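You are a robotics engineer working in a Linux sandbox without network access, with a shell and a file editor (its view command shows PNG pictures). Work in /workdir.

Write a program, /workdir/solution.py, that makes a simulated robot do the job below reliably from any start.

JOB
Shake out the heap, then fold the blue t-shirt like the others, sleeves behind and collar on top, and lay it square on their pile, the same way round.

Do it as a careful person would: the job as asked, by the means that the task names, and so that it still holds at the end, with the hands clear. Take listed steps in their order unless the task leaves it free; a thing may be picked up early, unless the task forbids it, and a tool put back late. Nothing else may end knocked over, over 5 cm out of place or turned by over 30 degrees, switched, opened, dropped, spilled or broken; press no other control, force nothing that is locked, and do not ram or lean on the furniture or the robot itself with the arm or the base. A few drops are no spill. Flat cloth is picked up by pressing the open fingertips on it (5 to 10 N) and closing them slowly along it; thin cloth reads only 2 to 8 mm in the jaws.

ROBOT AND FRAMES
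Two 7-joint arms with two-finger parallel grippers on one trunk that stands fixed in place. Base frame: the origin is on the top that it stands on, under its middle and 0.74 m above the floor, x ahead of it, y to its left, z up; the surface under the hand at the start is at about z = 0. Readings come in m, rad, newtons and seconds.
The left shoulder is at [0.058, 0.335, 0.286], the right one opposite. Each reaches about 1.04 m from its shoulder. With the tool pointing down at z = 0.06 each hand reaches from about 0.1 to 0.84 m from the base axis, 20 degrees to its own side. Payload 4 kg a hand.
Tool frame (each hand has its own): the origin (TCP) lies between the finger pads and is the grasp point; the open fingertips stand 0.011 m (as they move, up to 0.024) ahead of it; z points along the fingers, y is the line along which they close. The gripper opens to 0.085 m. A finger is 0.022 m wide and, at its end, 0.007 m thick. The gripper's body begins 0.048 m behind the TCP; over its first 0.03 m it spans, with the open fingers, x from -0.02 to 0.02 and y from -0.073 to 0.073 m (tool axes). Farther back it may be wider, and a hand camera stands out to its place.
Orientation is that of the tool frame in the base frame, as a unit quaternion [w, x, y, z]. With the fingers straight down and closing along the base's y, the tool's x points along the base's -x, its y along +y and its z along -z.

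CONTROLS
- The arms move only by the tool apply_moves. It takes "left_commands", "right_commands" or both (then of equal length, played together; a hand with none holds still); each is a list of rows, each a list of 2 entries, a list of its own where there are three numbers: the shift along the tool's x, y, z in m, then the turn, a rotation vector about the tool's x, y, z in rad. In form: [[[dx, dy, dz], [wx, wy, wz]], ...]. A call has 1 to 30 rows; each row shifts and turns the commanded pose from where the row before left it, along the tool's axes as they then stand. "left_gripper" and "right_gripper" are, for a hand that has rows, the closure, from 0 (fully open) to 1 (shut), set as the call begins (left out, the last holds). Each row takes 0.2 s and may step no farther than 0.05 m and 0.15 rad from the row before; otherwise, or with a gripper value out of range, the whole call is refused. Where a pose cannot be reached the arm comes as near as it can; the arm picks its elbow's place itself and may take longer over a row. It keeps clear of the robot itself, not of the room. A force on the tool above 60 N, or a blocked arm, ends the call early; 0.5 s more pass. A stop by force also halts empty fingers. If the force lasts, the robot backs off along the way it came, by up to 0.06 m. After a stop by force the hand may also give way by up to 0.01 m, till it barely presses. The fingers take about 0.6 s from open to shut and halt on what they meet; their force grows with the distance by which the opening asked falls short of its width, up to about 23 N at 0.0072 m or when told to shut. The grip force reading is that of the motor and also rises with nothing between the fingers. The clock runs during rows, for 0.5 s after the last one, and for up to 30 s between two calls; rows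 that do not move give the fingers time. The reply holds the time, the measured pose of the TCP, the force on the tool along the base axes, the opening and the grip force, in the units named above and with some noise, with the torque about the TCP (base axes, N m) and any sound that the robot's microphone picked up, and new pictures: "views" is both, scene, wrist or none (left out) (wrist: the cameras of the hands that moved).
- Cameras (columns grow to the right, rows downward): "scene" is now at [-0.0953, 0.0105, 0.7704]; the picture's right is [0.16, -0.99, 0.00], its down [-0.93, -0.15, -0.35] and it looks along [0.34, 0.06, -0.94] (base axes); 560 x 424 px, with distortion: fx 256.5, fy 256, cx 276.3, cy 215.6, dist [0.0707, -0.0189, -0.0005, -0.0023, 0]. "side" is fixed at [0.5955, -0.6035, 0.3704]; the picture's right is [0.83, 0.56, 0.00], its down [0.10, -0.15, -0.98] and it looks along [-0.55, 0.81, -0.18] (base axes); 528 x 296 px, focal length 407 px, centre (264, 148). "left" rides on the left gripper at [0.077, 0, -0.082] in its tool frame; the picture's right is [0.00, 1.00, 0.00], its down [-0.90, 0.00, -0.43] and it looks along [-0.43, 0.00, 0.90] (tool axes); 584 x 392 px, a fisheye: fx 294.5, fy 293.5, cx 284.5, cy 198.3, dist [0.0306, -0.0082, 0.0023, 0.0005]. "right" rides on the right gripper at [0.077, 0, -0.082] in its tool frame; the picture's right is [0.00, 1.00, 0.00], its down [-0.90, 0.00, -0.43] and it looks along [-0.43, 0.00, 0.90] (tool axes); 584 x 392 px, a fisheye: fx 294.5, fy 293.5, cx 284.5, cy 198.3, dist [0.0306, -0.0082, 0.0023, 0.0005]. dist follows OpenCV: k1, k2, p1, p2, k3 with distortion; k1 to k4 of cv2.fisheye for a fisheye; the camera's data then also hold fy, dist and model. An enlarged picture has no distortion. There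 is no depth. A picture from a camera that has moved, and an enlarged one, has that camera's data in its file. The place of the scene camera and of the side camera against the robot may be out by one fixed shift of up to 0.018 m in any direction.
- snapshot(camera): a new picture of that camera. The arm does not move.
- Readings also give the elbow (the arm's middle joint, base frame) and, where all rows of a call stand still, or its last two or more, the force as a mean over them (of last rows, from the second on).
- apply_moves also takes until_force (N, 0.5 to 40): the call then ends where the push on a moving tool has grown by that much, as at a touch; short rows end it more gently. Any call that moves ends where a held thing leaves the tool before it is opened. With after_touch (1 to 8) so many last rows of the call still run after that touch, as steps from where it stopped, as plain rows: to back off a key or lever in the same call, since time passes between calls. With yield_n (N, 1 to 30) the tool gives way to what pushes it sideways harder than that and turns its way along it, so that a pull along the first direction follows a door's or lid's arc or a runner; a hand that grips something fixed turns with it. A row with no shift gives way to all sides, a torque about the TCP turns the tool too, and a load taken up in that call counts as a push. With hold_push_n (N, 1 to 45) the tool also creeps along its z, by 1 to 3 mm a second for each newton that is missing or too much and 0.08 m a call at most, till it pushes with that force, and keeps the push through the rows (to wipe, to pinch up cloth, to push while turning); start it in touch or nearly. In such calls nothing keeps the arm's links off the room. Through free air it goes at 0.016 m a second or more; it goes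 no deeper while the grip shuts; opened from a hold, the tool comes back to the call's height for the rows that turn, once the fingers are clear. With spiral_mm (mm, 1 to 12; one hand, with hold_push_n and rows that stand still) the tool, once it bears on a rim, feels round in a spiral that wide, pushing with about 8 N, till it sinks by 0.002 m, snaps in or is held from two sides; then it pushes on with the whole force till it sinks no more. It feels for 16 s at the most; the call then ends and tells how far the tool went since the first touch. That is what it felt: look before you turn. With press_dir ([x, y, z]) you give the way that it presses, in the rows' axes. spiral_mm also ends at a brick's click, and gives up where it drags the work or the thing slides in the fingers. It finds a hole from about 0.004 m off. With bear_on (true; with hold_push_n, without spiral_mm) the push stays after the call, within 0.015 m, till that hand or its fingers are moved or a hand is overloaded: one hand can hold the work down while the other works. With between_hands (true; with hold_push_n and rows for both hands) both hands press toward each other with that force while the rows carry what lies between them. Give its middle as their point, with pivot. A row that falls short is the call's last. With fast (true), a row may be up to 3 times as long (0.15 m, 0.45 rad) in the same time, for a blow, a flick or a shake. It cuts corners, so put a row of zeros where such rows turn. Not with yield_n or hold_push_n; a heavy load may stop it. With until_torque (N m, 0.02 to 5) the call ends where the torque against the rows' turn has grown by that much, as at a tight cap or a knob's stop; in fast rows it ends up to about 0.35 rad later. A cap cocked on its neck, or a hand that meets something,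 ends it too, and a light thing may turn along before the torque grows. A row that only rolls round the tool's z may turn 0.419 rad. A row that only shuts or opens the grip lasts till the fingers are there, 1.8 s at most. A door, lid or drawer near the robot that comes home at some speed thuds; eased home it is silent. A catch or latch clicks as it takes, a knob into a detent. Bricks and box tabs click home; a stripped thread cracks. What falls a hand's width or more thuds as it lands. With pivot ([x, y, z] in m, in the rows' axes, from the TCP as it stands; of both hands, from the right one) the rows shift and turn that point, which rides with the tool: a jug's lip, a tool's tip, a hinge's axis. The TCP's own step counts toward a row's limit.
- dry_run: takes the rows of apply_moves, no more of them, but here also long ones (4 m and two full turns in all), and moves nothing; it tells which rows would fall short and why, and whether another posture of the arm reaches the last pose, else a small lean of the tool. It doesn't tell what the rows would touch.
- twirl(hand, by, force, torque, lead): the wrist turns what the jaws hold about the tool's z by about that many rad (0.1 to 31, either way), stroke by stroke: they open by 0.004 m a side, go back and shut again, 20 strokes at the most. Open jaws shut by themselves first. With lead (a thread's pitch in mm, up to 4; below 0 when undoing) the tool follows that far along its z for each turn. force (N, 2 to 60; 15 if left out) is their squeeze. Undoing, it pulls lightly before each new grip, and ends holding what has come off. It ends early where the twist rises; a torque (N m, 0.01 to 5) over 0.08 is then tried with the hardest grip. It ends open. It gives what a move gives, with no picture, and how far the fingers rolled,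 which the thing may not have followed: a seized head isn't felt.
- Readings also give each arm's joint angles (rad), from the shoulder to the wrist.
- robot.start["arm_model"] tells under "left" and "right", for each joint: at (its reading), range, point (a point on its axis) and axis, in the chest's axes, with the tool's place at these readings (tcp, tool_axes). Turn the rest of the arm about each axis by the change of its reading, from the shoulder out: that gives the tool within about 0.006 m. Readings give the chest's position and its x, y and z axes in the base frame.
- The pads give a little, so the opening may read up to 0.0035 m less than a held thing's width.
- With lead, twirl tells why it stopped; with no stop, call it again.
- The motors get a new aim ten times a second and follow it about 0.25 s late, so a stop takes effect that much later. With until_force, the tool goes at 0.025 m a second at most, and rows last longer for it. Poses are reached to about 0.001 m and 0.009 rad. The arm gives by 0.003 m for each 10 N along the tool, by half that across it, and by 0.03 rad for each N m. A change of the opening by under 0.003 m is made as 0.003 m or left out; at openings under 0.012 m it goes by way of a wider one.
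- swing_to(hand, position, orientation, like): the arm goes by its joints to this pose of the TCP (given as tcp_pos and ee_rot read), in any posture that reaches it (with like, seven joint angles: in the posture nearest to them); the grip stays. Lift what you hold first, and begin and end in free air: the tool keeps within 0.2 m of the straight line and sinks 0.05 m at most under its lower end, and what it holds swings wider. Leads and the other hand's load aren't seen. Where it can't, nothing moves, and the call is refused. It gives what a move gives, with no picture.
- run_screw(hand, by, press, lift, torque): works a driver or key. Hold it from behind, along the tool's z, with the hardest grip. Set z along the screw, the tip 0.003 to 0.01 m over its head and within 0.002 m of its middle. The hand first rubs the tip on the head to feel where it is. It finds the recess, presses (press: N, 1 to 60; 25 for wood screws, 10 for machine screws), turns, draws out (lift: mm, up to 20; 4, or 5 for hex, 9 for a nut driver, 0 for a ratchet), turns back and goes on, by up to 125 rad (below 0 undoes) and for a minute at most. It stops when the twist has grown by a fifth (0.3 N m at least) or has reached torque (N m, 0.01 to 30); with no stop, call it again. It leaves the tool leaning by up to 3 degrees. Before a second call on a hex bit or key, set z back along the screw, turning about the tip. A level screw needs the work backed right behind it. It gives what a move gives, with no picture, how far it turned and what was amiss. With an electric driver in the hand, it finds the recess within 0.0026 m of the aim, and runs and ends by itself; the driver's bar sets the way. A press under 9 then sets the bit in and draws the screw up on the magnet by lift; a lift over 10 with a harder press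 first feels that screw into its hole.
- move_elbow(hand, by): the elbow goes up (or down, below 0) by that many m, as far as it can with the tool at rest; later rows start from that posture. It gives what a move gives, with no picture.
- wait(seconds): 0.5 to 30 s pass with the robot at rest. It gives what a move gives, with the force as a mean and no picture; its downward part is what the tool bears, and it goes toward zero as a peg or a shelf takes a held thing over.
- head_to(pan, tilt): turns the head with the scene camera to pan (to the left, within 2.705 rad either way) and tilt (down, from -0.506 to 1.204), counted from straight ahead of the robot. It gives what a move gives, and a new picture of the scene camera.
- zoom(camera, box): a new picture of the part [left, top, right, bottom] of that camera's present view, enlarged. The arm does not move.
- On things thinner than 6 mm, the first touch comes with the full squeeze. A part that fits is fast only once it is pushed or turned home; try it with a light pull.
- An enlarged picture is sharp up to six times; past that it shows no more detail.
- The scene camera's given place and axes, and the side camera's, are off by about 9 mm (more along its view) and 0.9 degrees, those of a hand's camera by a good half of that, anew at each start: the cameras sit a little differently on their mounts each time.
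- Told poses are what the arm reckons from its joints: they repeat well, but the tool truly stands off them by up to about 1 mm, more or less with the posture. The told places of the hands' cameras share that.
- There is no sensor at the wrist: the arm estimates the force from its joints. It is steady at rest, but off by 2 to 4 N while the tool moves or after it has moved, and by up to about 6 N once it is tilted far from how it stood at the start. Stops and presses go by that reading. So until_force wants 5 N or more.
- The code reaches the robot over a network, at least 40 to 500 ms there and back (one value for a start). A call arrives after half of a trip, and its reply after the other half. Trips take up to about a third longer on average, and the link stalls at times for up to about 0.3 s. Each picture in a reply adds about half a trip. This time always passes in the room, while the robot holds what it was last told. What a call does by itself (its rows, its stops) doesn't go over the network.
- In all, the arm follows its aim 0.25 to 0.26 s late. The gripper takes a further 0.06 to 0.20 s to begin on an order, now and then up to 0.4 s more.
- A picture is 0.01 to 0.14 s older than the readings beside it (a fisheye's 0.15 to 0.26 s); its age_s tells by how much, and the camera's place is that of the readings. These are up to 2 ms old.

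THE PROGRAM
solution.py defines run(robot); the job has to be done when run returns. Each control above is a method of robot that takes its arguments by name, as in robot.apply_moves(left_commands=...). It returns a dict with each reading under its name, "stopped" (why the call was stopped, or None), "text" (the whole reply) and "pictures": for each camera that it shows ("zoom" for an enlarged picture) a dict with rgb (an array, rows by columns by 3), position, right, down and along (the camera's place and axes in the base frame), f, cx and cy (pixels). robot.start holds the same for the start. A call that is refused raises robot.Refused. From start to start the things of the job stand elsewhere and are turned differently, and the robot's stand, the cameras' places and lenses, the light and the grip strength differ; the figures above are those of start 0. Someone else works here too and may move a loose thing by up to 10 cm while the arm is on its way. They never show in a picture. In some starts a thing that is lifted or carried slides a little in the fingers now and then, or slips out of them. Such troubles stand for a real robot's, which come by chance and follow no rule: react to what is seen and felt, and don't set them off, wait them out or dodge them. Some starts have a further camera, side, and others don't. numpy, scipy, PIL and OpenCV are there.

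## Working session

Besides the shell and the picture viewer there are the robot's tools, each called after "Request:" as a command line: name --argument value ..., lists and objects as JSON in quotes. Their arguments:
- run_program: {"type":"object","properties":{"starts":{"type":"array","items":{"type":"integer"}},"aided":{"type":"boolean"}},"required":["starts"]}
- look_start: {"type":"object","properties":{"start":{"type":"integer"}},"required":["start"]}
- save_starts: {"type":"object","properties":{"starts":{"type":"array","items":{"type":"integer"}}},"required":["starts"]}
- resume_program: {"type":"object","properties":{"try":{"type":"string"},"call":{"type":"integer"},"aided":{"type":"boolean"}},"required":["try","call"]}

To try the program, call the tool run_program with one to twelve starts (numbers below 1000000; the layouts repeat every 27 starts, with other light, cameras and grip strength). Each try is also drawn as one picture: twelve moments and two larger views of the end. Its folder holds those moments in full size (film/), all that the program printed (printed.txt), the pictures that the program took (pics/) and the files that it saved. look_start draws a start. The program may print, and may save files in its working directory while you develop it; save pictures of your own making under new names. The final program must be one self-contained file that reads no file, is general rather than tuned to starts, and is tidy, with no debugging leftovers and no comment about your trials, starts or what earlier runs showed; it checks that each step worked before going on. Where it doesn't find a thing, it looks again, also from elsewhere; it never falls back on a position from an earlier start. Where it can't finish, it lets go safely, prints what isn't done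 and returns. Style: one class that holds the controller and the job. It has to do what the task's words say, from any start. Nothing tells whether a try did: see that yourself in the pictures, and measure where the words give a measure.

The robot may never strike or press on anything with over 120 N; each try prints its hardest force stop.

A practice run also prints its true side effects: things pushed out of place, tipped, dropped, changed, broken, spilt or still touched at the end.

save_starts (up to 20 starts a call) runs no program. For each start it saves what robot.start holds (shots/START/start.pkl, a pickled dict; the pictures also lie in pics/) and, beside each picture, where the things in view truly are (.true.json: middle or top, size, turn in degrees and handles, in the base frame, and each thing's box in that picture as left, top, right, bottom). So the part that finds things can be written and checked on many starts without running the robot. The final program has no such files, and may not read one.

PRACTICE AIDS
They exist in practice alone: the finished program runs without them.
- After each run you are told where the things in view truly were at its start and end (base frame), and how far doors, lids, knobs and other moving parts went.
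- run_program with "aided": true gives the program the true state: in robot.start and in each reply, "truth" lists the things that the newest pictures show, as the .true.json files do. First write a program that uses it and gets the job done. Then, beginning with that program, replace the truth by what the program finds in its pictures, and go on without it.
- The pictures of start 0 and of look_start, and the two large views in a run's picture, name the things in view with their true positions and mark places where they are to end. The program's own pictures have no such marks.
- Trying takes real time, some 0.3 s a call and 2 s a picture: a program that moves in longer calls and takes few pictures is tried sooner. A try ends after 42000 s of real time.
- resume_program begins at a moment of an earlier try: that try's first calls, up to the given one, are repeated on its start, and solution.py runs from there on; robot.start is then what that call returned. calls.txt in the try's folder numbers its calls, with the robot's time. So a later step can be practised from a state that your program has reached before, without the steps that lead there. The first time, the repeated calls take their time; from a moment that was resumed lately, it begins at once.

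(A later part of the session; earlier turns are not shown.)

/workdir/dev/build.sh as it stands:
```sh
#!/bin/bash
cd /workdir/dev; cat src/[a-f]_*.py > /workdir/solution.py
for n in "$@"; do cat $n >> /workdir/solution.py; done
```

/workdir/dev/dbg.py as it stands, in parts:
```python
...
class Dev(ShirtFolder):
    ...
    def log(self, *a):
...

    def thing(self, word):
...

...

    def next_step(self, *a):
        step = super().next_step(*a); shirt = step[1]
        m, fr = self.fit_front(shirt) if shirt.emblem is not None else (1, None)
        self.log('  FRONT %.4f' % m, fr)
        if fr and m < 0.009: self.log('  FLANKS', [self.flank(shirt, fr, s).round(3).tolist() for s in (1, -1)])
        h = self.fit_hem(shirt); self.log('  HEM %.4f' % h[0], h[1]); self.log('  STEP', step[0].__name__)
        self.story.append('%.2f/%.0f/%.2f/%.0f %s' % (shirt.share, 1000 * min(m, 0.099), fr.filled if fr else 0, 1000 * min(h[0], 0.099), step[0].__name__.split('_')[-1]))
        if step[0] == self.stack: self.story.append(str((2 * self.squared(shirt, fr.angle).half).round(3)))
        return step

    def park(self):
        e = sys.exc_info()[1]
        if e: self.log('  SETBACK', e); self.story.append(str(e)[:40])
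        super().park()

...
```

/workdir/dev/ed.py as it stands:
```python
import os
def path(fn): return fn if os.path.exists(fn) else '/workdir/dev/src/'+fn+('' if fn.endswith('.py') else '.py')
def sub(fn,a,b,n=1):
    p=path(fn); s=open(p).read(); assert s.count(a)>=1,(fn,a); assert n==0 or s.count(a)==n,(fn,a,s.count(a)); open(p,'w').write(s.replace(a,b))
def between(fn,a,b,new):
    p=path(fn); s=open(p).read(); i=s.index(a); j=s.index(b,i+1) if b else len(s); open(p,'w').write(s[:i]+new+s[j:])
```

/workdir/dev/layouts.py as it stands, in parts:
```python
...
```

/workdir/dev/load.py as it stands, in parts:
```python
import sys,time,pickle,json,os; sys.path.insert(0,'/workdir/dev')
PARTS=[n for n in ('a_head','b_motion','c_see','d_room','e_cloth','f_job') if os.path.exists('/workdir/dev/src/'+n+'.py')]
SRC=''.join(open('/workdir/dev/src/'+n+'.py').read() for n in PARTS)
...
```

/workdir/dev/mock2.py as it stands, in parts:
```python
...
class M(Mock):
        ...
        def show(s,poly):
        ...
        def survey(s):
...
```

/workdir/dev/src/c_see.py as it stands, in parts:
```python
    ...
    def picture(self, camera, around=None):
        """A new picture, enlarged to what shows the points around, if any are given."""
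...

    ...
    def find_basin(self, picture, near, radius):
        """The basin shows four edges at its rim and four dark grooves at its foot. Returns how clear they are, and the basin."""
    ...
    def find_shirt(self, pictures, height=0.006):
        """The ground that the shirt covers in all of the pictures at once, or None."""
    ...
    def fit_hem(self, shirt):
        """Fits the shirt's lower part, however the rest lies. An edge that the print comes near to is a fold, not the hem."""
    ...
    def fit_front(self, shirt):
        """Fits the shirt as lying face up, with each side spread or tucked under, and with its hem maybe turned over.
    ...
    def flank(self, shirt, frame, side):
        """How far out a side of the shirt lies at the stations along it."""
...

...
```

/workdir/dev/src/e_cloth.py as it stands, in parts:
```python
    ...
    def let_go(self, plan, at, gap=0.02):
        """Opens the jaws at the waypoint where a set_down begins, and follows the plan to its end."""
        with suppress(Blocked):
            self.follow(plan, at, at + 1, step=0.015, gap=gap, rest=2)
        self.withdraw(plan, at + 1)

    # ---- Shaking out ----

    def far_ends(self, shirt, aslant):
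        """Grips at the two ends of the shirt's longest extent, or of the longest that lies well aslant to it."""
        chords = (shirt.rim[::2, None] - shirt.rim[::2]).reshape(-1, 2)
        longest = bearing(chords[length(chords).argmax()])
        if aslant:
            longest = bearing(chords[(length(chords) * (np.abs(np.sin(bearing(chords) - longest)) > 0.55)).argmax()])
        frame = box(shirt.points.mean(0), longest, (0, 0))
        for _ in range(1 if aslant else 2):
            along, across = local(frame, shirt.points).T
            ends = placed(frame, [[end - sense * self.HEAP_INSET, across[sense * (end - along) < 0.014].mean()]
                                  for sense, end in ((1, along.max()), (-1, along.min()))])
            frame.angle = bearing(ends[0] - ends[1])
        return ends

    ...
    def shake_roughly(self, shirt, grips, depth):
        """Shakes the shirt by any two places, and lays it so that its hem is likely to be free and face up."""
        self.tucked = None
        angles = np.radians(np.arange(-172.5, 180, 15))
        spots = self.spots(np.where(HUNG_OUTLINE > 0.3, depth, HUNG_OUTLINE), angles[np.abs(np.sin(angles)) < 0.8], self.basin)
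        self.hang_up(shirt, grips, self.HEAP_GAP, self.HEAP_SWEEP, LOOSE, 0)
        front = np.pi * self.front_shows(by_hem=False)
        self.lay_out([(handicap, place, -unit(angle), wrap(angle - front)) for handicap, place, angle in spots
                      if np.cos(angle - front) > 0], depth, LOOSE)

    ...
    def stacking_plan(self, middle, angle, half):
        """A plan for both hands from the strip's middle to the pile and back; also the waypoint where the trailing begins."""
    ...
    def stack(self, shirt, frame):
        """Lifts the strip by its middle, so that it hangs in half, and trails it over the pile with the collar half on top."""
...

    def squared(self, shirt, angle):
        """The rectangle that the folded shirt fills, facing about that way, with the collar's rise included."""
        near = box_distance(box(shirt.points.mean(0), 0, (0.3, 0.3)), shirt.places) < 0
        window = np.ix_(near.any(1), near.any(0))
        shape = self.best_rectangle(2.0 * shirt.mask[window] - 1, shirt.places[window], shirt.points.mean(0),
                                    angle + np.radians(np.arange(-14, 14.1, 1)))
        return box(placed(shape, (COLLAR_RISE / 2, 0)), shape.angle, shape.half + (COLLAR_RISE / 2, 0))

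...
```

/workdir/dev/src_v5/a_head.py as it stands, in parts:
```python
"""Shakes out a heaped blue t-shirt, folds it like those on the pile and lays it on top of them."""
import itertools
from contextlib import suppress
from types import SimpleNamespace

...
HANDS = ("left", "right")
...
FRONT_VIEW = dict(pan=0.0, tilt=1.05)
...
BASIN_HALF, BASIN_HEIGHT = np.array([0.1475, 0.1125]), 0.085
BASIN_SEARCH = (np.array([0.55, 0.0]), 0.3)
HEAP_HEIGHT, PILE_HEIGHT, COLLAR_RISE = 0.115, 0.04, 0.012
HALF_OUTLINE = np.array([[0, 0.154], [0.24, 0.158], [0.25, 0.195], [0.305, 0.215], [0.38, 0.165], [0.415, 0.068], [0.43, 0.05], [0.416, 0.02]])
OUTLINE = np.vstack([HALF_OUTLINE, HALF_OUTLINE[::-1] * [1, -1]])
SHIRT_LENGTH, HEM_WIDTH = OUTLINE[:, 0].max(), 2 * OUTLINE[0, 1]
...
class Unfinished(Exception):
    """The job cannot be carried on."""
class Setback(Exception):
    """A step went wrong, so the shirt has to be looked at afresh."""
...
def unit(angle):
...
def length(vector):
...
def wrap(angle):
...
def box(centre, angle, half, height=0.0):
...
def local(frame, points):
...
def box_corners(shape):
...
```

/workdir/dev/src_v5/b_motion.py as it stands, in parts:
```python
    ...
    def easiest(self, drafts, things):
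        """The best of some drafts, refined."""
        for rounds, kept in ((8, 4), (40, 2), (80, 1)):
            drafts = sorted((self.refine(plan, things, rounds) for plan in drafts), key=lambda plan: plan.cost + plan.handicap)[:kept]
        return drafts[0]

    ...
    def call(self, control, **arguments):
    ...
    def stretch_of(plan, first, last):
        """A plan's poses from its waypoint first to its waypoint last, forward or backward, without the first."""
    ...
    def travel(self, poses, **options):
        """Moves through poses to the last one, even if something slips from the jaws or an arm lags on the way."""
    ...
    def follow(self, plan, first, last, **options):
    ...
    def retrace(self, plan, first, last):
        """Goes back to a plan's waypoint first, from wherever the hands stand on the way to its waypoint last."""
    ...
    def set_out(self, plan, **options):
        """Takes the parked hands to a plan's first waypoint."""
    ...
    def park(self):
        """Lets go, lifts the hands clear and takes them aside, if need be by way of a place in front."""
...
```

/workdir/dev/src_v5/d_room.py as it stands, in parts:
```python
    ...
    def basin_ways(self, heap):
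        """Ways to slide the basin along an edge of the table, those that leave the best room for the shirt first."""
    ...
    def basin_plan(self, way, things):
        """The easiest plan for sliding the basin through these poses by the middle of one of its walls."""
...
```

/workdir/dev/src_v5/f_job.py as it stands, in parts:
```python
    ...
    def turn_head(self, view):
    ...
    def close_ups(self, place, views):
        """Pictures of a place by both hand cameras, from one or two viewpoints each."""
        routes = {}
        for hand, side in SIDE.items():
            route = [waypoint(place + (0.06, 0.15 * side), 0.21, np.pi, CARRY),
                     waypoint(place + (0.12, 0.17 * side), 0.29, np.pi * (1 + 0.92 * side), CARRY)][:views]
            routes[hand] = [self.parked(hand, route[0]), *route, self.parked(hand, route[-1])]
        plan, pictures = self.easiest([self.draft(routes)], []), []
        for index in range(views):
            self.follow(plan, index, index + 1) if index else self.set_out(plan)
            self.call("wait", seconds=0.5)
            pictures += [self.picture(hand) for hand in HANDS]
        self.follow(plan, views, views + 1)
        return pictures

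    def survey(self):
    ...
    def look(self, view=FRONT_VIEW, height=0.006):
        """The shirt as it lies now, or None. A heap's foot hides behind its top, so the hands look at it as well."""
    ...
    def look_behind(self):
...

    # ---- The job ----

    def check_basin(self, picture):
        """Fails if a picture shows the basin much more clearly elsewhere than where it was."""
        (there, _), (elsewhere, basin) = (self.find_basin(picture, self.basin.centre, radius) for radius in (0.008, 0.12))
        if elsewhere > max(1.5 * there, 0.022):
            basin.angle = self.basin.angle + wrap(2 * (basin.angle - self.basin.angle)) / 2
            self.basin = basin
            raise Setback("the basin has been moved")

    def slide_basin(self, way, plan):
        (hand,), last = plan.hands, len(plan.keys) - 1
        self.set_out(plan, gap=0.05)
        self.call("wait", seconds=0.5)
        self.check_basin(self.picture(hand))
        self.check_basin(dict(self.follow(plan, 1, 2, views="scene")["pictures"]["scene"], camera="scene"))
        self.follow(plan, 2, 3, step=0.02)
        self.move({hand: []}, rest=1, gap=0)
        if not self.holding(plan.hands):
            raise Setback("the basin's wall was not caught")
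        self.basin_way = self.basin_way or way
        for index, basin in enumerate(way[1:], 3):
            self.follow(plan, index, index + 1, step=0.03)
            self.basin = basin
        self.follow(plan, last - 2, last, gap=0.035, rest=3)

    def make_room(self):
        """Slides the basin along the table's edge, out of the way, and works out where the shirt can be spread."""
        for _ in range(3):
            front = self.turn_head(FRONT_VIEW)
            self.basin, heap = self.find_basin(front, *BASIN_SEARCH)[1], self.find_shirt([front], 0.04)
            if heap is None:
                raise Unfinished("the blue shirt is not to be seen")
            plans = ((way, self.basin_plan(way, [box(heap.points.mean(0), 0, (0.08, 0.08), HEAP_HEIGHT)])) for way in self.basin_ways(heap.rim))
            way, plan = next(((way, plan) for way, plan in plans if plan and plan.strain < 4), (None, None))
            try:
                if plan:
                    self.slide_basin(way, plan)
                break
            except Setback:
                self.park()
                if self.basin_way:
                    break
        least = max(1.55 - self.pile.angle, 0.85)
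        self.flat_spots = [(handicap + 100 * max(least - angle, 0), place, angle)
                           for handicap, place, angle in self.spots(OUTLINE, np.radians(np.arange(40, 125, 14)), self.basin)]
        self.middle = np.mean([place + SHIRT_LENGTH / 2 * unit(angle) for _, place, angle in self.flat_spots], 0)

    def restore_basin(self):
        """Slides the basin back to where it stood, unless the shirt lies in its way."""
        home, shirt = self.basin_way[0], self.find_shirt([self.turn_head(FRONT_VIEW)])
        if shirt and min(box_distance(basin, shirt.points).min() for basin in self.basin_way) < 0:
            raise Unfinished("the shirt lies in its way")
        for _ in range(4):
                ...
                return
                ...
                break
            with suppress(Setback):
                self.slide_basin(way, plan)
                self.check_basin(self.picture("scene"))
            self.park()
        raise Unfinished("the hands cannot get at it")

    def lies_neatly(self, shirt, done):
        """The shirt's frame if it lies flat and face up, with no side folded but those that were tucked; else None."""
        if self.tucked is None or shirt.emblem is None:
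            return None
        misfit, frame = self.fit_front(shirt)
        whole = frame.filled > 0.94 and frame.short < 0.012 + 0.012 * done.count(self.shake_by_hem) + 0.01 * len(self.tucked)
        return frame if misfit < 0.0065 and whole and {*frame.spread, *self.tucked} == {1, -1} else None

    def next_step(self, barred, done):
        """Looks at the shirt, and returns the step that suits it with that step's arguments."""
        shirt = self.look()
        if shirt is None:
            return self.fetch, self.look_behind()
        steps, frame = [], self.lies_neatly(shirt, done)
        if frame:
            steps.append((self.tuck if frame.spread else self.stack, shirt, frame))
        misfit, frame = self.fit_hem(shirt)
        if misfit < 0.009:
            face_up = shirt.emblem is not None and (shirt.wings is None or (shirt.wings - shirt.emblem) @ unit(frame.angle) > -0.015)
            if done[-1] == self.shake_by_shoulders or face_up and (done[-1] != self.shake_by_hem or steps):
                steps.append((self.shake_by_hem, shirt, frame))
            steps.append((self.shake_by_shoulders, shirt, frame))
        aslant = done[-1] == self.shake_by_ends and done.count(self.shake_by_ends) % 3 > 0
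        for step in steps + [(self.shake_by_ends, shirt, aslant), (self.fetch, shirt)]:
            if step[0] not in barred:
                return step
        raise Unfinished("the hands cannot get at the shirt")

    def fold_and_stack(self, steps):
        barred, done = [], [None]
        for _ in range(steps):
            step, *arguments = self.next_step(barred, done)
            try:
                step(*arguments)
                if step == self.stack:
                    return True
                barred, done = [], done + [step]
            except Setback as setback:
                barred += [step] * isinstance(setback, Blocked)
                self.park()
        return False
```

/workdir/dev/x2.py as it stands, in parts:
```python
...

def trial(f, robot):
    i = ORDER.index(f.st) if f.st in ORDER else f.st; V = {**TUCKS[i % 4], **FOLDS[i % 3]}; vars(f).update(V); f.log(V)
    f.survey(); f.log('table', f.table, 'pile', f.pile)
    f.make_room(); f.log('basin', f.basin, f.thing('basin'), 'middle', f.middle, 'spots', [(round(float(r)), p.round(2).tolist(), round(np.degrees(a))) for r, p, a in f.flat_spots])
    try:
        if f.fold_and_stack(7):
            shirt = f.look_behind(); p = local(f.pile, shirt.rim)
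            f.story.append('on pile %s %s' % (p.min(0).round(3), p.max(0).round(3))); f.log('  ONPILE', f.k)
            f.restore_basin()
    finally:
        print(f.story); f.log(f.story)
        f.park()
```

```bash
cd /workdir/runs; grep -h "^basin" 014_start*/log.txt 013_start*/log.txt | sed 's/.*middle/middle/' | cut -c1-250; cat ../dev/all2.sh; cat ../dev/mock2.py
```

```text
middle [0.45296923 0.0201081 ] spots [(72, [0.32, -0.17], 54), (98, [0.3, -0.15], 40), (42, [0.57, -0.12], 124), (54, [0.37, -0.19], 68), (55, [0.53, -0.16], 110), (60, [0.42, -0.21], 82), (61, [0.48, -0.18], 96)]
middle [0.37618351 0.00403667] spots [(3, [0.51, -0.15], 124), (6, [0.44, -0.2], 110), (6, [0.28, -0.18], 68), (6, [0.25, -0.17], 54), (22, [0.24, -0.16], 40), (9, [0.42, -0.24], 96), (15, [0.32, -0.19], 82)]
middle [ 0.31904065 -0.13703476] spots [(21, [0.46, -0.31], 124), (30, [0.42, -0.36], 110), (57, [0.15, -0.27], 40), (43, [0.17, -0.29], 54), (47, [0.2, -0.29], 68), (48, [0.34, -0.37], 96), (60, [0.3, -0.38], 82)]
middle [ 0.33332637 -0.07810619] spots [(12, [0.47, -0.24], 124), (17, [0.42, -0.3], 110), (60, [0.19, -0.23], 40), (37, [0.2, -0.24], 54), (31, [0.23, -0.26], 68), (34, [0.35, -0.31], 96), (41, [0.29, -0.29], 82)]
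middle [ 0.31725494 -0.13524904] spots [(21, [0.46, -0.31], 124), (32, [0.4, -0.35], 110), (90, [0.15, -0.27], 40), (67, [0.17, -0.29], 54), (49, [0.34, -0.37], 96), (49, [0.2, -0.29], 68), (62, [0.3, -0.38], 82)]
middle [0.37618351 0.00939381] spots [(3, [0.51, -0.15], 124), (5, [0.45, -0.2], 110), (5, [0.3, -0.19], 68), (6, [0.25, -0.17], 54), (21, [0.24, -0.16], 40), (8, [0.42, -0.23], 96), (13, [0.28, -0.16], 82)]
middle [ 0.3993978  -0.00846333] spots [(4, [0.54, -0.17], 124), (5, [0.47, -0.21], 110), (5, [0.27, -0.18], 54), (21, [0.24, -0.15], 40), (7, [0.42, -0.23], 96), (7, [0.32, -0.21], 68), (13, [0.37, -0.23], 82)]
middle [ 0.31725494 -0.13524904] spots [(21, [0.46, -0.31], 124), (32, [0.4, -0.35], 110), (83, [0.15, -0.27], 40), (60, [0.17, -0.29], 54), (49, [0.34, -0.37], 96), (49, [0.2, -0.29], 68), (62, [0.3, -0.38], 82)]
middle [ 0.33154065 -0.08524904] spots [(12, [0.47, -0.25], 124), (18, [0.42, -0.3], 110), (44, [0.19, -0.25], 40), (30, [0.2, -0.26], 54), (33, [0.22, -0.26], 68), (36, [0.35, -0.31], 96), (41, [0.29, -0.31], 82)]
middle [0.42082637 0.04332239] spots [(15, [0.26, -0.1], 40), (0, [0.3, -0.13], 54), (0, [0.34, -0.16], 68), (0, [0.39, -0.17], 82), (0, [0.44, -0.17], 96), (0, [0.49, -0.16], 110), (0, [0.54, -0.14], 124)]
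middle [0.42261208 0.00046524] spots [(67, [0.3, -0.21], 40), (44, [0.34, -0.24], 54), (44, [0.56, -0.16], 124), (56, [0.38, -0.26], 68), (60, [0.5, -0.17], 110), (67, [0.24, -0.09], 82), (69, [0.45, -0.18], 96)]
middle [ 0.34225494 -0.0173919 ] spots [(7, [0.49, -0.19], 124), (12, [0.42, -0.22], 110), (30, [0.22, -0.21], 40), (14, [0.22, -0.19], 54), (17, [0.24, -0.19], 68), (24, [0.35, -0.23], 96), (25, [0.27, -0.21], 82)]
middle [0.35475494 0.0326081 ]
middle [ 0.34046923 -0.0048919 ]
middle [ 0.31725494 -0.13882047]
middle [0.39225494 0.00582239]
middle [0.42082637 0.04332239]
middle [0.38868351 0.00582239]
middle [0.38511208 0.00225096]
middle [ 0.31725494 -0.13524904]
middle [ 0.31725494 -0.13524904]
middle [0.3868978  0.00403667]
middle [ 0.2993978  -0.17632047]
middle [ 0.33154065 -0.08524904]
#!/bin/bash
export OMP_NUM_THREADS=1 OPENBLAS_NUM_THREADS=1
one(){ for st in "$@"; do out=$(python3 mock2.py $st | grep -E "ERR|^\[" | sed -E 's/[0-9.]+\/[0-9]+\/[0-9.]+\/[0-9]+ //g; s/on pile [^,]*,//' | tr -d "',"); echo "$st $(grep 'PLAN cost' /tmp/mock$st.txt | grep -v close_ups | awk '{printf "%s:%s%s ",substr($8,1,3),$3,($12=="clear"?"":"!")}') short $(grep -c SHORT /tmp/mock$st.txt) miss $(grep -c MISS /tmp/mock$st.txt) $(grep LAID /tmp/mock$st.txt | sed -n 2p) $out"; done; }
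A=($@); [ $# = 0 ] && A=(0 1 2 3 4 5 6 7 8 9 10 11 12 13 14 15 16 17 18 19 20 21 22 24 25); n=$(( (${#A[@]}+1)/2 ))
one ${A[@]:0:$n} > /tmp/o1 & one ${A[@]:$n} > /tmp/o2; wait; cat /tmp/o1 /tmp/o2
import pickle, json, sys, os, glob, numpy as np, cv2, time
from mock0 import *
from layouts import layout
PILES={8:(-0.116,0.479,56),10:(-0.129,0.444,45),11:(-0.231,0.361,11),12:(-0.093,0.446,45),14:(-0.148,0.414,78),15:(-0.124,0.427,46),17:(-0.093,0.193,39),18:(-0.155,0.251,52),20:(-0.166,0.408,56),21:(-0.1,0.456,66),23:(-0.153,0.409,74),26:(-0.178,0.151,67),22:(-0.202,0.333,36),1:(-0.128,0.451,43),4:(-0.103,0.446,16),0:(-0.156,0.427,14),2:(-0.12,0.454,40),3:(-0.17,0.233,60),5:(-0.187,0.243,29),6:(-0.251,0.175,42),7:(-0.113,0.171,22),9:(-0.131,0.165,80),13:(-0.251,0.255,25),16:(-0.189,0.276,52),19:(-0.211,0.121,114),24:(-0.096,0.179,24),25:(-0.171,0.402,73)}
def rd(b):
    p={k:np.array(v) if isinstance(v,list) else v for k,v in json.load(open(b+'.json')).items()}; p['rgb']=cv2.imread(b+'.png')[:,:,::-1].copy(); return p
class M(Mock):
    """pictures of run 007 where there are any"""
    def __init__(s,st):
        super().__init__(st); s.pan=0; s.gap={h:0.085 for h in s.arm}; s.w={h:0 for h in s.arm}
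        N=[n[:-4] for n in sorted(glob.glob(f'/workdir/runs/007_start{st if st in (27,34,36,127,52,33) else 27}/pics/*.png')) if '/000' not in n]
        Z=[n for n in N if n.endswith('zoom')]; S=[n for n in N if n.endswith('scene')]; bef=lambda z:[x for x in S if x<z][-1]
        s.P=dict(front=rd(bef(Z[0])),zf=rd(Z[0]),back=rd(bef(Z[1])),zb=rd(Z[1]),**{h:[rd(n) for n in N if n.endswith(h)][:2] for h in s.arm})
    def rep(s,txt=''):
        o=super().rep(txt)
        for h in s.arm: o[h+'_finger_gap']=max(s.gap[h],0.004); o[h+'_force']=[0,0,7]
        o['pictures']={'scene':s.P['back' if s.pan else 'front']}; return o
    def apply_moves(s,**kw):
        for h in s.arm:
            if h+'_gripper' in kw: assert 0<=kw[h+'_gripper']<=1,kw[h+'_gripper']; s.gap[h]=0.085*(1-kw[h+'_gripper'])
        json.dumps(kw)
        if 'until_force' in kw:
            for h in s.arm:
                if h+'_commands' in kw: r=kw[h+'_commands']; kw[h+'_commands']=r[:max(len(r)-(5 if len(r)>14 else 11),1)]
        return super().apply_moves(**kw)
    def head_to(s,pan,tilt): s.pan=pan; return s.rep()
    def dry_run(s,**k): return dict(text='every row is in reach')
    def snapshot(s,camera):
        if camera=='scene': return dict(text='clock',pictures=s.rep()['pictures'])
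        s.w[camera]+=1; return dict(text='clock',pictures={camera:s.P[camera][(s.w[camera]-1)%2]})
    def zoom(s,camera,box): json.dumps(box); return dict(text='clock',pictures={'zoom':s.P['zb' if s.pan else 'zf']})
def main(st):
    ns={}; exec(compile(open('/workdir/solution.py').read(),'/workdir/solution.py','exec'),ns); globals().update({k:v for k,v in ns.items() if k in ('box','placed','OUTLINE','local','unit','length','bearing','lifted','HANDS','CELL','BASIN_HALF')})
    Dev=ns['Dev']; real=st in (27,34,36,127,52,33); L=layout(st)
    class D(Dev):
        poly=None; bee=None
        def synth(s,poly,pic):
            pic=dict(pic,camera='scene'); pic['rgb']=np.full_like(pic['rgb'],150); cv2.fillPoly(pic['rgb'],[(s.project(pic,lifted(poly,0.003))*16).astype(np.int32)],(50,110,150),cv2.LINE_AA,4)
            if s.bee is not None: cv2.fillPoly(pic['rgb'],[(s.project(pic,lifted(s.bee+0.025*unit(np.arange(0,6.2,0.3)),0.003))*16).astype(np.int32)],(220,180,30),cv2.LINE_AA,4)
            return pic
        def show(s,poly):
            s.poly=poly
            for k,q in (('front','front'),('zf','front'),('back','back'),('zb','back')): s.robot.P[k]=s.synth(poly,s.robot.P[q])
        def survey(s):
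            if real: return super().survey()
            s.park(); s.table=box(*L['table']); x,y,a=PILES.get(st%27,(L['table'][0][0]-0.22,L['table'][0][1]+0.27,10+st*37%90)); s.pile=box((x,y),np.radians(a),(0.11,0.089),0.04); s.pile_view=dict(pan=2,tilt=1.2)
            s.show(L['heap']+ns['turned'](unit(np.arange(0,6.28,0.2))*[0.078,0.115],L['table'][1]+np.pi/4))
        def find_basin(s,*a): return (1,box(*L['basin'],0.085))
        def close_ups(s,*a):
            p=super().close_ups(*a); return p if s.poly is None else []
        def front_shows(s,by_hem):
            super().front_shows(by_hem)
            if not by_hem: s.first=bool(int(os.environ.get('FACE',st%2))); return s.first
            return not s.first
        def let_go(s,plan,*args):
            a,b=(s.here(h) for h in HANDS); super().let_go(plan,*args)
            if sys._getframe(1).f_code.co_name!='lay_out': return
            d=bearing(a[:2]-b[:2])+np.pi/2; back=plan.arms['left'].tcp[plan.keys[3]][:2]-a[:2]
            fr=box((a[:2]+b[:2])/2,ns['wrap'](d if unit(d)@back>0 else d+np.pi),(0,0)); s.log('  LAID %.2f %.2f %.0f'%(*fr.centre,np.degrees(fr.angle))); s.lays=getattr(s,'lays',0)+1
            h=np.array([[-0.02,0.22],[0.03,0.22],[0.07,0.155],[0.29,0.152]])
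            s.bee=placed(fr,(0.255,0)) if s.lays>1 else placed(fr,(0.02,0))
            s.show(placed(fr,np.vstack([h,h[::-1]*(1,-1)]) if s.lays==1 else OUTLINE-(0.02,0)))
        def tuck(s,shirt,frame):
            super().tuck(shirt,frame); side=frame.spread[0]; p=local(frame,ns['along_edges'](s.poly,200)); p[:,1]=side*np.minimum(side*p[:,1],s.CREASE); s.show(placed(frame,p))
        def locate_pile(s): pass
        def fetch(s,shirt):
            super().fetch(shirt); s.lays=0; s.show(s.middle+unit(np.arange(0,6.28,0.2))*[0.078,0.115])
        def stack(s,shirt,packet):
            super().stack(shirt,packet); s.bee=None; s.show(ns['box_corners'](s.pile))
    ns["Dev"]=D
    os.environ['ST']=str(st); os.environ['LOG']='/tmp/mock%s.txt'%st; os.environ['OUT']='/tmp/m_'; ns['run'](M(st))
if __name__=='__main__':
    for st in sys.argv[1:]: main(int(st))
```

```bash
cd /workdir/dev; python3 - <<'E'
from ed import *
sub('a_head','''        self.tucked = None

''','''        self.tucked, self.failures, self.chance = None, Counter(), np.random.default_rng(0)

''')
sub('a_head','import itertools\n','import itertools\nfrom collections import Counter\n')
sub('a_head','HEAP_HEIGHT, PILE_HEIGHT, COLLAR_RISE = 0.115, 0.04, 0.012','HEAP_HEIGHT, PILE_HEIGHT, COLLAR_RISE = 0.115, 0.04, 0.012\nPILE_TOLERANCE = 0.025')
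sub('b_motion','''        """The best of some drafts, refined."""
''','''        """The best of some drafts, refined. After failures, the less easy ones get their chance."""
        for plan in drafts:
            plan.handicap += 30 * self.failures.total() * self.chance.random()
''')
between('f_job','    def check_basin(self','    def slide_basin(self','''    def check_basin(self, picture):
        """Fails if a picture clearly shows the basin elsewhere than where it was."""
        clarity, basin = self.find_basin(picture, self.basin.centre, 0.12)
        basin.angle = self.basin.angle + wrap(2 * (basin.angle - self.basin.angle)) / 2
        shift = length(box_corners(basin) - box_corners(self.basin)).mean()
        if clarity > 0.045 and shift > (0.025 if picture["camera"] == "scene" else 0.016):
            self.basin = basin
            raise Setback("the basin has been moved")

''')
between('f_job','    def make_room(self','    def restore_basin(self','''    def make_room(self):
        """Slides the basin along the table's edge, out of the way, and works out where the shirt can be spread."""
        self.basin = self.find_basin(self.turn_head(FRONT_VIEW), *BASIN_SEARCH)[1]
        while not self.basin_way and self.failures.total() < 5:
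            heap = self.find_shirt([self.turn_head(FRONT_VIEW)], 0.04) or self.look_behind()
            things = [box(heap.points.mean(0), 0, (0.08, 0.08), HEAP_HEIGHT)]
            plans = ((way, self.basin_plan(way, things)) for way in self.basin_ways(heap.rim))
            way, plan = next(((way, plan) for way, plan in plans if plan and plan.strain < 4), (None, None))
            if plan is None:
                break
            self.attempt(self.slide_basin, way, plan)
        spots, least = self.spots(OUTLINE, np.radians(np.arange(40, 125, 14)), self.basin), max(1.55 - self.pile.angle, 0.85)
        if spots[0][0] > 40:
            raise Unfinished("there is no room to spread the shirt")
        self.flat_spots = [(handicap + 100 * max(least - angle, 0), place, angle) for handicap, place, angle in spots]
        self.middle = np.mean([place + SHIRT_LENGTH / 2 * unit(angle) for _, place, angle in spots], 0)

''')
sub('f_job','''    # ---- The job ----

''','''    # ---- The job ----

    def attempt(self, step, *arguments):
        """Whether a step went through. If not, the hands are parked and the failure is counted against it."""
        try:
            step(*arguments)
        except Setback as setback:
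            self.failures[step] += 1.5 if isinstance(setback, Blocked) else 1
            self.park()
            return False
        self.failures.clear()
        return True

''')
sub('f_job','''            with suppress(Setback):
                self.slide_basin(way, plan)
                self.check_basin(self.picture("scene"))
            self.park()
''','''            if self.attempt(self.slide_basin, way, plan):
                self.attempt(self.check_basin, self.picture("scene"))
''')
between('f_job','    def lies_neatly(self',None,'''    def lies_neatly(self, shirt, done):
        """The shirt's frame if it lies flat and face up, with no side folded but those that were tucked; else None."""
        if self.tucked is None or shirt.emblem is None:
            return None
        misfit, frame = self.fit_front(shirt)
        whole = frame.filled > 0.94 and frame.short < 0.01 + 0.005 * done.count(self.shake_by_hem) + 0.01 * len(self.tucked)
        straight = all(self.flank(shirt, frame, side).max() < self.CREASE + 0.022 for side in {1, -1} - {*frame.spread})
        return frame if misfit < 0.0065 and whole and straight and {*frame.spread, *self.tucked} == {1, -1} else None

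    def lies_on_pile(self, shirt):
        """Whether the shirt lies face up on the pile, with its edges at the pile's."""
        rim = local(self.pile, shirt.rim)
        overhang = np.array([rim.max(0), -rim.min(0)]) - PILE_HALF
        return shirt.emblem is not None and np.abs(overhang).max() < PILE_TOLERANCE + 0.005

    def next_steps(self, shirt, done):
        """The steps that suit a shirt on the table, the best first, each with its further arguments."""
        steps, frame = [], self.lies_neatly(shirt, done)
        if frame:
            steps.append((self.tuck if frame.spread else self.stack, frame))
        misfit, frame = self.fit_hem(shirt)
        if misfit < 0.009:
            face_up = shirt.emblem is not None and (shirt.wings is None or (shirt.wings - shirt.emblem) @ unit(frame.angle) > -0.015)
            if done[-1] == self.shake_by_shoulders or face_up and (done[-1] != self.shake_by_hem or steps):
                steps.append((self.shake_by_hem, frame))
            steps.append((self.shake_by_shoulders, frame))
        aslant = done[-1] == self.shake_by_ends and done.count(self.shake_by_ends) % 3 > 0
        return steps + [(self.shake_by_ends, aslant or self.failures[self.shake_by_ends] > 1), (self.fetch,)]

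    def fold_and_stack(self):
        """Looks at the shirt and takes the step that suits it, till it lies folded on the pile."""
        done = [None]
        for _ in range(MOST_STEPS):
            shirt = self.look()
            if shirt:
                steps = self.next_steps(shirt, done)
            else:
                shirt, steps = self.look_behind(), [(self.fetch,)]
                if done[-1] == self.stack and self.lies_on_pile(shirt):
                    return
            step, *arguments = next((step for step in steps if self.failures[step[0]] < 3), [None])
            if step is None:
                raise Unfinished("the hands cannot get at it")
            if self.attempt(step, shirt, *arguments):
                done.append(step)
        raise Unfinished("it would not come to lie neatly")

    def work(self):
        """Does the job, and puts the basin back even if the job has to be given up."""
        for stages, aim in (((self.survey, self.make_room, self.fold_and_stack), "the blue t-shirt is not folded on the pile"),
                            ((self.restore_basin,), "the basin is not back in its place")):
            try:
                for stage in stages:
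                    stage()
            except (Unfinished, Setback) as trouble:
                print(f"Not done: {aim}: {trouble}.")
                with suppress(Unfinished, Setback):
                    self.park()
''')
sub('f_job','''        home, shirt = self.basin_way[0], self.find''','''        if not self.basin_way:
            return
        home, shirt = self.basin_way[0], self.find''')
sub('a_head','PILE_TOLERANCE = 0.025','PILE_HALF, PILE_TOLERANCE = np.array([0.1145, 0.0945]), 0.025\nMOST_STEPS = 26')
E
grep -n "failures\|MOST_STEPS" src/*.py | cut -c1-150
```

```text
Traceback (most recent call last):
  File "<stdin>", line 2, in <module>
  File "/workdir/dev/ed.py", line 4, in sub
    p=path(fn); s=open(p).read(); assert s.count(a)>=1,(fn,a); assert n==0 or s.count(a)==n,(fn,a,s.count(a)); open(p,'w').write(s.replace(a,b))
                                         ^^^^^^^^^^^^^
AssertionError: ('a_head', '        self.tucked = None\n\n')
```

```bash
cd /workdir/dev; python3 - <<'E'
from ed import *
sub('a_head','''        self.tucked = None
''','''        self.tucked, self.failures, self.chance = None, Counter(), np.random.default_rng(0)
''')
sub('a_head','import itertools\n','import itertools\nfrom collections import Counter\n')
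sub('a_head','HEAP_HEIGHT, PILE_HEIGHT, COLLAR_RISE = 0.115, 0.04, 0.012','HEAP_HEIGHT, PILE_HEIGHT, COLLAR_RISE = 0.115, 0.04, 0.012\nPILE_HALF, PILE_TOLERANCE = np.array([0.1145, 0.0945]), 0.025\nMOST_STEPS = 26')
sub('b_motion','''        """The best of some drafts, refined."""
''','''        """The best of some drafts, refined. After failures, the less easy ones get their chance."""
        for plan in drafts:
            plan.handicap += 30 * self.failures.total() * self.chance.random()
''')
between('f_job','    def check_basin(self','    def slide_basin(self','''    def check_basin(self, picture):
        """Fails if a picture clearly shows the basin elsewhere than where it was."""
        clarity, basin = self.find_basin(picture, self.basin.centre, 0.12)
        basin.angle = self.basin.angle + wrap(2 * (basin.angle - self.basin.angle)) / 2
        shift = length(box_corners(basin) - box_corners(self.basin)).mean()
        if clarity > 0.045 and shift > (0.025 if picture["camera"] == "scene" else 0.016):
            self.basin = basin
            raise Setback("the basin has been moved")

''')
between('f_job','    def make_room(self','    def restore_basin(self','''    def make_room(self):
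        """Slides the basin along the table's edge, out of the way, and works out where the shirt can be spread."""
        self.basin = self.find_basin(self.turn_head(FRONT_VIEW), *BASIN_SEARCH)[1]
        while not self.basin_way and self.failures.total() < 5:
            heap = self.find_shirt([self.turn_head(FRONT_VIEW)], 0.04) or self.look_behind()
            things = [box(heap.points.mean(0), 0, (0.08, 0.08), HEAP_HEIGHT)]
            plans = ((way, self.basin_plan(way, things)) for way in self.basin_ways(heap.rim))
            way, plan = next(((way, plan) for way, plan in plans if plan and plan.strain < 4), (None, None))
            if plan is None:
                break
            self.attempt(self.slide_basin, way, plan)
        spots, least = self.spots(OUTLINE, np.radians(np.arange(40, 125, 14)), self.basin), max(1.55 - self.pile.angle, 0.85)
        if spots[0][0] > 40:
            raise Unfinished("there is no room to spread the shirt")
        self.flat_spots = [(handicap + 100 * max(least - angle, 0), place, angle) for handicap, place, angle in spots]
        self.middle = np.mean([place + SHIRT_LENGTH / 2 * unit(angle) for _, place, angle in spots], 0)

''')
sub('f_job','''    # ---- The job ----

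''','''    # ---- The job ----

    def attempt(self, step, *arguments):
        """Whether a step went through. If not, the hands are parked and the failure is counted against it."""
        try:
            step(*arguments)
        except Setback as setback:
            self.failures[step] += 1.5 if isinstance(setback, Blocked) else 1
            self.park()
            return False
        self.failures.clear()
        return True

''')
sub('f_job','''            with suppress(Setback):
                self.slide_basin(way, plan)
                self.check_basin(self.picture("scene"))
            self.park()
''','''            if self.attempt(self.slide_basin, way, plan):
                self.attempt(self.check_basin, self.picture("scene"))
''')
between('f_job','    def lies_neatly(self',None,'''    def lies_neatly(self, shirt, done):
        """The shirt's frame if it lies flat and face up, with no side folded but those that were tucked; else None."""
        if self.tucked is None or shirt.emblem is None:
            return None
        misfit, frame = self.fit_front(shirt)
        whole = frame.filled > 0.94 and frame.short < 0.01 + 0.005 * done.count(self.shake_by_hem) + 0.01 * len(self.tucked)
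        straight = all(self.flank(shirt, frame, side).max() < self.CREASE + 0.022 for side in {1, -1} - {*frame.spread})
        return frame if misfit < 0.0065 and whole and straight and {*frame.spread, *self.tucked} == {1, -1} else None

    def lies_on_pile(self, shirt):
        """Whether the shirt lies face up on the pile, with its edges at the pile's."""
        rim = local(self.pile, shirt.rim)
        overhang = np.array([rim.max(0), -rim.min(0)]) - PILE_HALF
        return shirt.emblem is not None and np.abs(overhang).max() < PILE_TOLERANCE + 0.005

    def next_steps(self, shirt, done):
        """The steps that suit a shirt on the table, the best first, each with its further arguments."""
        steps, frame = [], self.lies_neatly(shirt, done)
        if frame:
            steps.append((self.tuck if frame.spread else self.stack, frame))
        misfit, frame = self.fit_hem(shirt)
        if misfit < 0.009:
            face_up = shirt.emblem is not None and (shirt.wings is None or (shirt.wings - shirt.emblem) @ unit(frame.angle) > -0.015)
            if done[-1] == self.shake_by_shoulders or face_up and (done[-1] != self.shake_by_hem or steps):
                steps.append((self.shake_by_hem, frame))
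            steps.append((self.shake_by_shoulders, frame))
        aslant = done[-1] == self.shake_by_ends and done.count(self.shake_by_ends) % 3 > 0
        return steps + [(self.shake_by_ends, aslant or self.failures[self.shake_by_ends] > 1), (self.fetch,)]

    def fold_and_stack(self):
        """Looks at the shirt and takes the step that suits it, till it lies folded on the pile."""
        done = [None]
        for _ in range(MOST_STEPS):
            shirt = self.look()
            if shirt:
                steps = self.next_steps(shirt, done)
            else:
                shirt, steps = self.look_behind(), [(self.fetch,)]
                if done[-1] == self.stack and self.lies_on_pile(shirt):
                    return
            step, *arguments = next((step for step in steps if self.failures[step[0]] < 3), [None])
            if step is None:
                raise Unfinished("the hands cannot get at it")
            if self.attempt(step, shirt, *arguments):
                done.append(step)
        raise Unfinished("it would not come to lie neatly")

    def work(self):
        """Does the job, and puts the basin back even if the job has to be given up."""
        for stages, aim in (((self.survey, self.make_room, self.fold_and_stack), "the blue t-shirt is not folded on the pile"),
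                            ((self.restore_basin,), "the basin is not back in its place")):
            try:
                for stage in stages:
                    stage()
            except (Unfinished, Setback) as trouble:
                print(f"Not done: {aim}: {trouble}.")
                with suppress(Unfinished, Setback):
                    self.park()
''')
sub('f_job','''        home, shirt = self.basin_way[0], self.find''','''        if not self.basin_way:
            return
        home, shirt = self.basin_way[0], self.find''')
sub('f_job','''        for index in range(views):
            self.follow(plan, index, index + 1) if index else self.set_out(plan)
            self.call("wait", seconds=0.5)
            pictures += [self.picture(hand) for hand in HANDS]
        self.follow(plan, views, views + 1)
        return pictures
''','''        with suppress(Blocked):
            for index in range(views):
                self.follow(plan, index, index + 1) if index else self.set_out(plan)
                self.call("wait", seconds=0.5)
                pictures += [self.picture(hand) for hand in HANDS]
            self.follow(plan, views, views + 1)
        self.park()
        return pictures
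''')
E
grep -n "def look" -A22 src/f_job.py | head -40
```

```text
58:    def look(self, view=FRONT_VIEW, height=0.006):
59-        """The shirt as it lies now, or None. A heap's foot hides behind its top, so the hands look at it as well."""
60-        for _ in range(3):
61-            overview = self.turn_head(view)
62-            shirt = self.find_shirt([overview], height)
63-            if shirt is None or view is FRONT_VIEW and shirt.points[:, 0].mean() < 0.05:
64-                return None
65-            pictures = [self.enlarged(overview, lifted(box_corners(box(
66-                (shirt.rim.min(0) + shirt.rim.max(0)) / 2, 0, np.ptp(shirt.rim, axis=0) / 2 + 0.02)), height))]
67-            if shirt.share < 0.35 and view is FRONT_VIEW:
68-                pictures += self.close_ups(shirt.points.mean(0), 1)
69-                if self.has_moved(self.blue, overview, self.picture("scene")):
70-                    continue
71-            shirt = self.find_shirt(pictures, height)
72-            if shirt:
73-                shirt.overview, shirt.picture = overview, pictures[0]
74-                return shirt
75-        return None
76-
77:    def look_behind(self):
78-        for view in (self.pile_view, *(dict(pan=pan, tilt=1.2) for pan in (1.0, 2.7, -1.0, -2.0, 0.0))):
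79-            shirt = self.look(view, PILE_HEIGHT + 0.012)
80-            if shirt:
81-                return shirt
82-        raise Unfinished("the blue shirt is not to be seen")
83-
84-    # ---- The job ----
85-
86-    def attempt(self, step, *arguments):
87-        """Whether a step went through. If not, the hands are parked and the failure is counted against it."""
88-        try:
89-            step(*arguments)
90-        except Setback as setback:
91-            self.failures[step] += 1.5 if isinstance(setback, Blocked) else 1
92-            self.park()
93-            return False
94-        self.failures.clear()
95-        return True
96-
97-    def check_basin(self, picture):
```

```bash
cd /workdir/dev; python3 - <<'E'
from ed import *
s=open('src/e_cloth.py').read(); i=s.index('    def squared('); j=s.index('    HEAP_INSET,'); sq=s[i:j]; open('src/e_cloth.py','w').write(s[:i]+s[j:])
between('dbg.py','    def next_step(self','    def park(self',sq+'''    def next_steps(self, shirt, done):
        steps = super().next_steps(shirt, done)
        m, fr = self.fit_front(shirt) if shirt.emblem is not None else (1, None)
        self.log('  FRONT %.4f' % m, fr)
        if fr and m < 0.009: self.log('  FLANKS', [self.flank(shirt, fr, s).round(3).tolist() for s in (1, -1)])
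        h = self.fit_hem(shirt); self.log('  HEM %.4f' % h[0], h[1])
        self.story.append('%.2f/%.0f/%.2f/%.0f' % (shirt.share, 1000 * min(m, 0.099), fr.filled if fr else 0, 1000 * min(h[0], 0.099)))
        if steps[0][0] == self.stack: self.story.append(str((2 * self.squared(shirt, fr.angle).half).round(3)))
        if time.time() - self.t0 > self.limit and steps[0][0] not in (self.tuck, self.stack) or getattr(self, 'fetched', 0): raise Unfinished('time')
        return steps

    limit, force_fetch = 1e9, 0

    def attempt(self, step, *a):
        self.log('  STEP', step.__name__); self.story.append(step.__name__.split('_')[-1]); self.stop_after = getattr(self, 'stop_after', 0)
        ok = super().attempt(step, *a)
        if step == self.fetch and self.stop_after: self.fetched = 1
        return ok

    def lies_on_pile(self, shirt):
        ok = super().lies_on_pile(shirt); p = local(self.pile, shirt.rim)
        self.story.append('on pile %s %s %s look %d' % (ok, p.min(0).round(3), p.max(0).round(3), self.k)); self.log('  ONPILE', self.k)
        if time.time() - self.t0 < self.force_fetch or not ok and time.time() - self.t0 < self.limit: self.stop_after = 1; return False
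        return True if self.limit < 1e9 else ok

''')
open('x2.py','w').write('''

FOLDS = [dict(CREASE=0.09, FOLD_INSET=0.036), dict(CREASE=0.087, FOLD_INSET=0.042), dict(CREASE=0.09, FOLD_INSET=0.028)]
ORDER = [162, 163, 165, 166, 167, 170, 173, 174, 178, 181, 183, 184]


def trial(f, robot):
    i = ORDER.index(f.st) if f.st in ORDER else f.st; V = FOLDS[i % 3]; vars(f).update(V); f.log(V)
    f.limit, f.force_fetch = 6800, 7200 * (i % 2)
    try:
        f.work()
    finally:
        print(V, f.story); f.log(f.story)
''')
open('x3.py','w').write('''

def trial(f, robot):
    f.survey(); f.log('table', f.table, 'pile', f.pile, f.thing('yellow'))
    f.make_room(); f.log('basin', f.basin, f.thing('basin'), 'middle', f.middle)
    try:
        spots = sorted(f.flat_spots, key=lambda s: s[2])
        for (_, place, angle), half in ((spots[-1], 0.045), (spots[1 + f.st % 5], 0.054)):
            plan, over = f.stacking_plan(place + 0.21 * unit(angle), angle + 0.08, half)
            f.log(plan.keys, over)
            try:
                f.set_out(plan, gap=0.06); f.follow(plan, 1, 2, views='scene')
                f.travel(f.stretch_of(plan, 3, 5), step=0.03, gap=0.008)
                f.follow(plan, 5, over, step=0.035, gap=0.008); f.follow(plan, over, over + 5, step=0.025); f.let_go(plan, over + 6, 0.03)
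                print('through', round(np.degrees(angle)), round(plan.cost))
            except Setback as e:
                print('FAILED', round(np.degrees(angle)), round(plan.cost), e); f.log('FAILED', e)
                with suppress(Setback): f.retrace(plan, 5, over + 6)
                f.park()
    finally:
        f.find_shirt = lambda *a: None
        f.restore_basin()
        print(f.story)
''')
sub('mock2.py',"def find_basin(s,*a): return (1,box(*L['basin'],0.085))","def find_basin(s,pic,near,r): return (1,box(*L['basin'],0.085)) if r>0.2 else (1,box(s.basin.centre,s.basin.angle,BASIN_HALF,0.085))")
sub('mock2.py',"super().stack(shirt,packet); s.bee=None; s.show(ns['box_corners'](s.pile))","super().stack(shirt,packet); s.bee=None; s.show(ns['box_corners'](s.pile))\n        def lies_on_pile(s,shirt): return True")
E
./build.sh dbg.py x2.py; python3 mock2.py 8; grep -c . /tmp/mock8.txt; python3 -c "
for s in [162, 163, 165, 166, 167, 170, 173, 174, 178, 181, 183, 184]: print(s%27,end=' ')"
```

```text
{'CREASE': 0.09, 'FOLD_INSET': 0.028} ['basin', '0.21/99/0.00/99', 'ends', '0.78/12/1.30/1', 'hem', '1.02/2/1.02/2', 'tuck', '0.79/2/1.03/8', 'tuck', '0.55/1/1.02/5', '[0.432 0.18 ]', 'stack', 'basin', 'basin']
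real 10 clock 244.5
358
0 1 3 4 5 8 11 12 16 19 21 22 
```

```bash
cd /workdir/dev; time ./all2.sh 2>&1 | cut -c1-200; ./build.sh dbg.py x3.py; python3 mock2.py 8
```

```text
0 bas:7 han:26 lay:23 han:6 lay:20 tuc:18 tuc:13 sta:101 bas:7  short 0 miss 0   LAID 0.50 -0.11 124 
1 bas:7 han:15 lay:16 han:10 lay:25 tuc:21 tuc:12 sta:72 bas:7  short 0 miss 0   LAID 0.32 -0.18 68 
2 bas:7 han:20 lay:23 han:6 lay:18 tuc:18 tuc:13 sta:54 bas:7  short 0 miss 0   LAID 0.50 -0.11 124 
3 bas:5 han:20 lay:18 han:10 lay:24 tuc:19 tuc:10 sta:58 bas:5  short 0 miss 0   LAID 0.40 -0.32 110 
4 bas:6 han:14 lay:21 han:6 lay:21 tuc:17 tuc:13 sta:99 bas:7  short 0 miss 0   LAID 0.52 -0.14 124 
5 bas:6 han:16 lay:18 han:10 lay:31 tuc:19 tuc:10 sta:73 bas:5  short 0 miss 0   LAID 0.43 -0.28 110 
6 bas:5 han:37 lay:30 han:11 lay:25 tuc:14 tuc:10 sta:96 bas:5  short 0 miss 0   LAID 0.45 -0.34 124 
7 bas:5 han:22 lay:18 han:10 lay:24 tuc:19 tuc:10 sta:70 bas:4  short 0 miss 0   LAID 0.40 -0.32 110 
8 bas:7 han:15 lay:24 han:6 lay:21 tuc:16 tuc:13 sta:50 bas:7  short 0 miss 0   LAID 0.52 -0.14 124 
9 bas:5 han:16 lay:18 han:10 lay:21 tuc:19 tuc:10 sta:57 bas:5  short 0 miss 0   LAID 0.43 -0.28 110 
10 bas:6 han:15 lay:23 han:6 lay:20 tuc:16 tuc:13 sta:75 bas:6  short 0 miss 0   LAID 0.52 -0.14 124 
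11 bas:6 han:17 lay:17 han:10 lay:35 tuc:23 tuc:12 sta:86 bas:6  short 0 miss 0   LAID 0.42 -0.20 110 
12 bas:6 han:14 lay:22 han:6 lay:18 tuc:15 tuc:13 sta:63 bas:7  short 0 miss 0   LAID 0.54 -0.16 124 
13 bas:6 han:20 lay:19 han:10 lay:27 tuc:19 tuc:10 sta:94 bas:6  short 0 miss 0   LAID 0.40 -0.32 110 
14 bas:6 han:15 lay:24 han:6 lay:20 tuc:16 tuc:13 sta:53 bas:7  short 0 miss 0   LAID 0.52 -0.14 124 
15 bas:6 han:16 lay:16 han:10 lay:26 tuc:26 tuc:12 sta:65 bas:6  short 0 miss 0   LAID 0.25 -0.18 68 
16 bas:5 han:17 lay:24 han:7 lay:20 tuc:16 tuc:12 sta:64 bas:6  short 0 miss 0   LAID 0.47 -0.22 124 
17 bas:5 han:15 lay:17 han:10 lay:23 tuc:19 tuc:10 sta:59 bas:5  short 0 miss 0   LAID 0.43 -0.28 110 
18 bas:5 han:16 lay:24 han:7 lay:20 tuc:16 tuc:12 sta:63 bas:5  short 0 miss 0   LAID 0.47 -0.22 124 
19 bas:8 han:16 lay:16 han:10 lay:25 tuc:15 tuc:13 sta:78 bas:8  short 0 miss 0   LAID 0.30 -0.13 54 
20 bas:7 han:26 lay:23 han:6 lay:19 tuc:18 tuc:13 sta:57 bas:7  short 0 miss 0   LAID 0.50 -0.11 124 
21 bas:7 han:14 lay:16 han:10 lay:25 tuc:20 tuc:12 sta:66 bas:7  short 0 miss 0   LAID 0.32 -0.18 68 
22 bas:6 han:16 lay:24 han:6 lay:23 tuc:18 tuc:13 sta:81 bas:7  short 0 miss 0   LAID 0.49 -0.16 124 
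24 bas:5 han:13 lay:24 han:7 lay:20 tuc:16 tuc:11 sta:69 bas:4  short 0 miss 0   LAID 0.47 -0.22 124 
25 bas:6 han:16 lay:20 han:10 lay:26 tuc:26 tuc:13 sta:66 bas:6  short 0 miss 0   LAID 0.25 -0.18 68 
through 124 73
through 96 66
['basin', 'basin', 'basin']
real 10 clock 133.8
real	2m59.318s
user	5m32.499s
sys	0m5.321s
```

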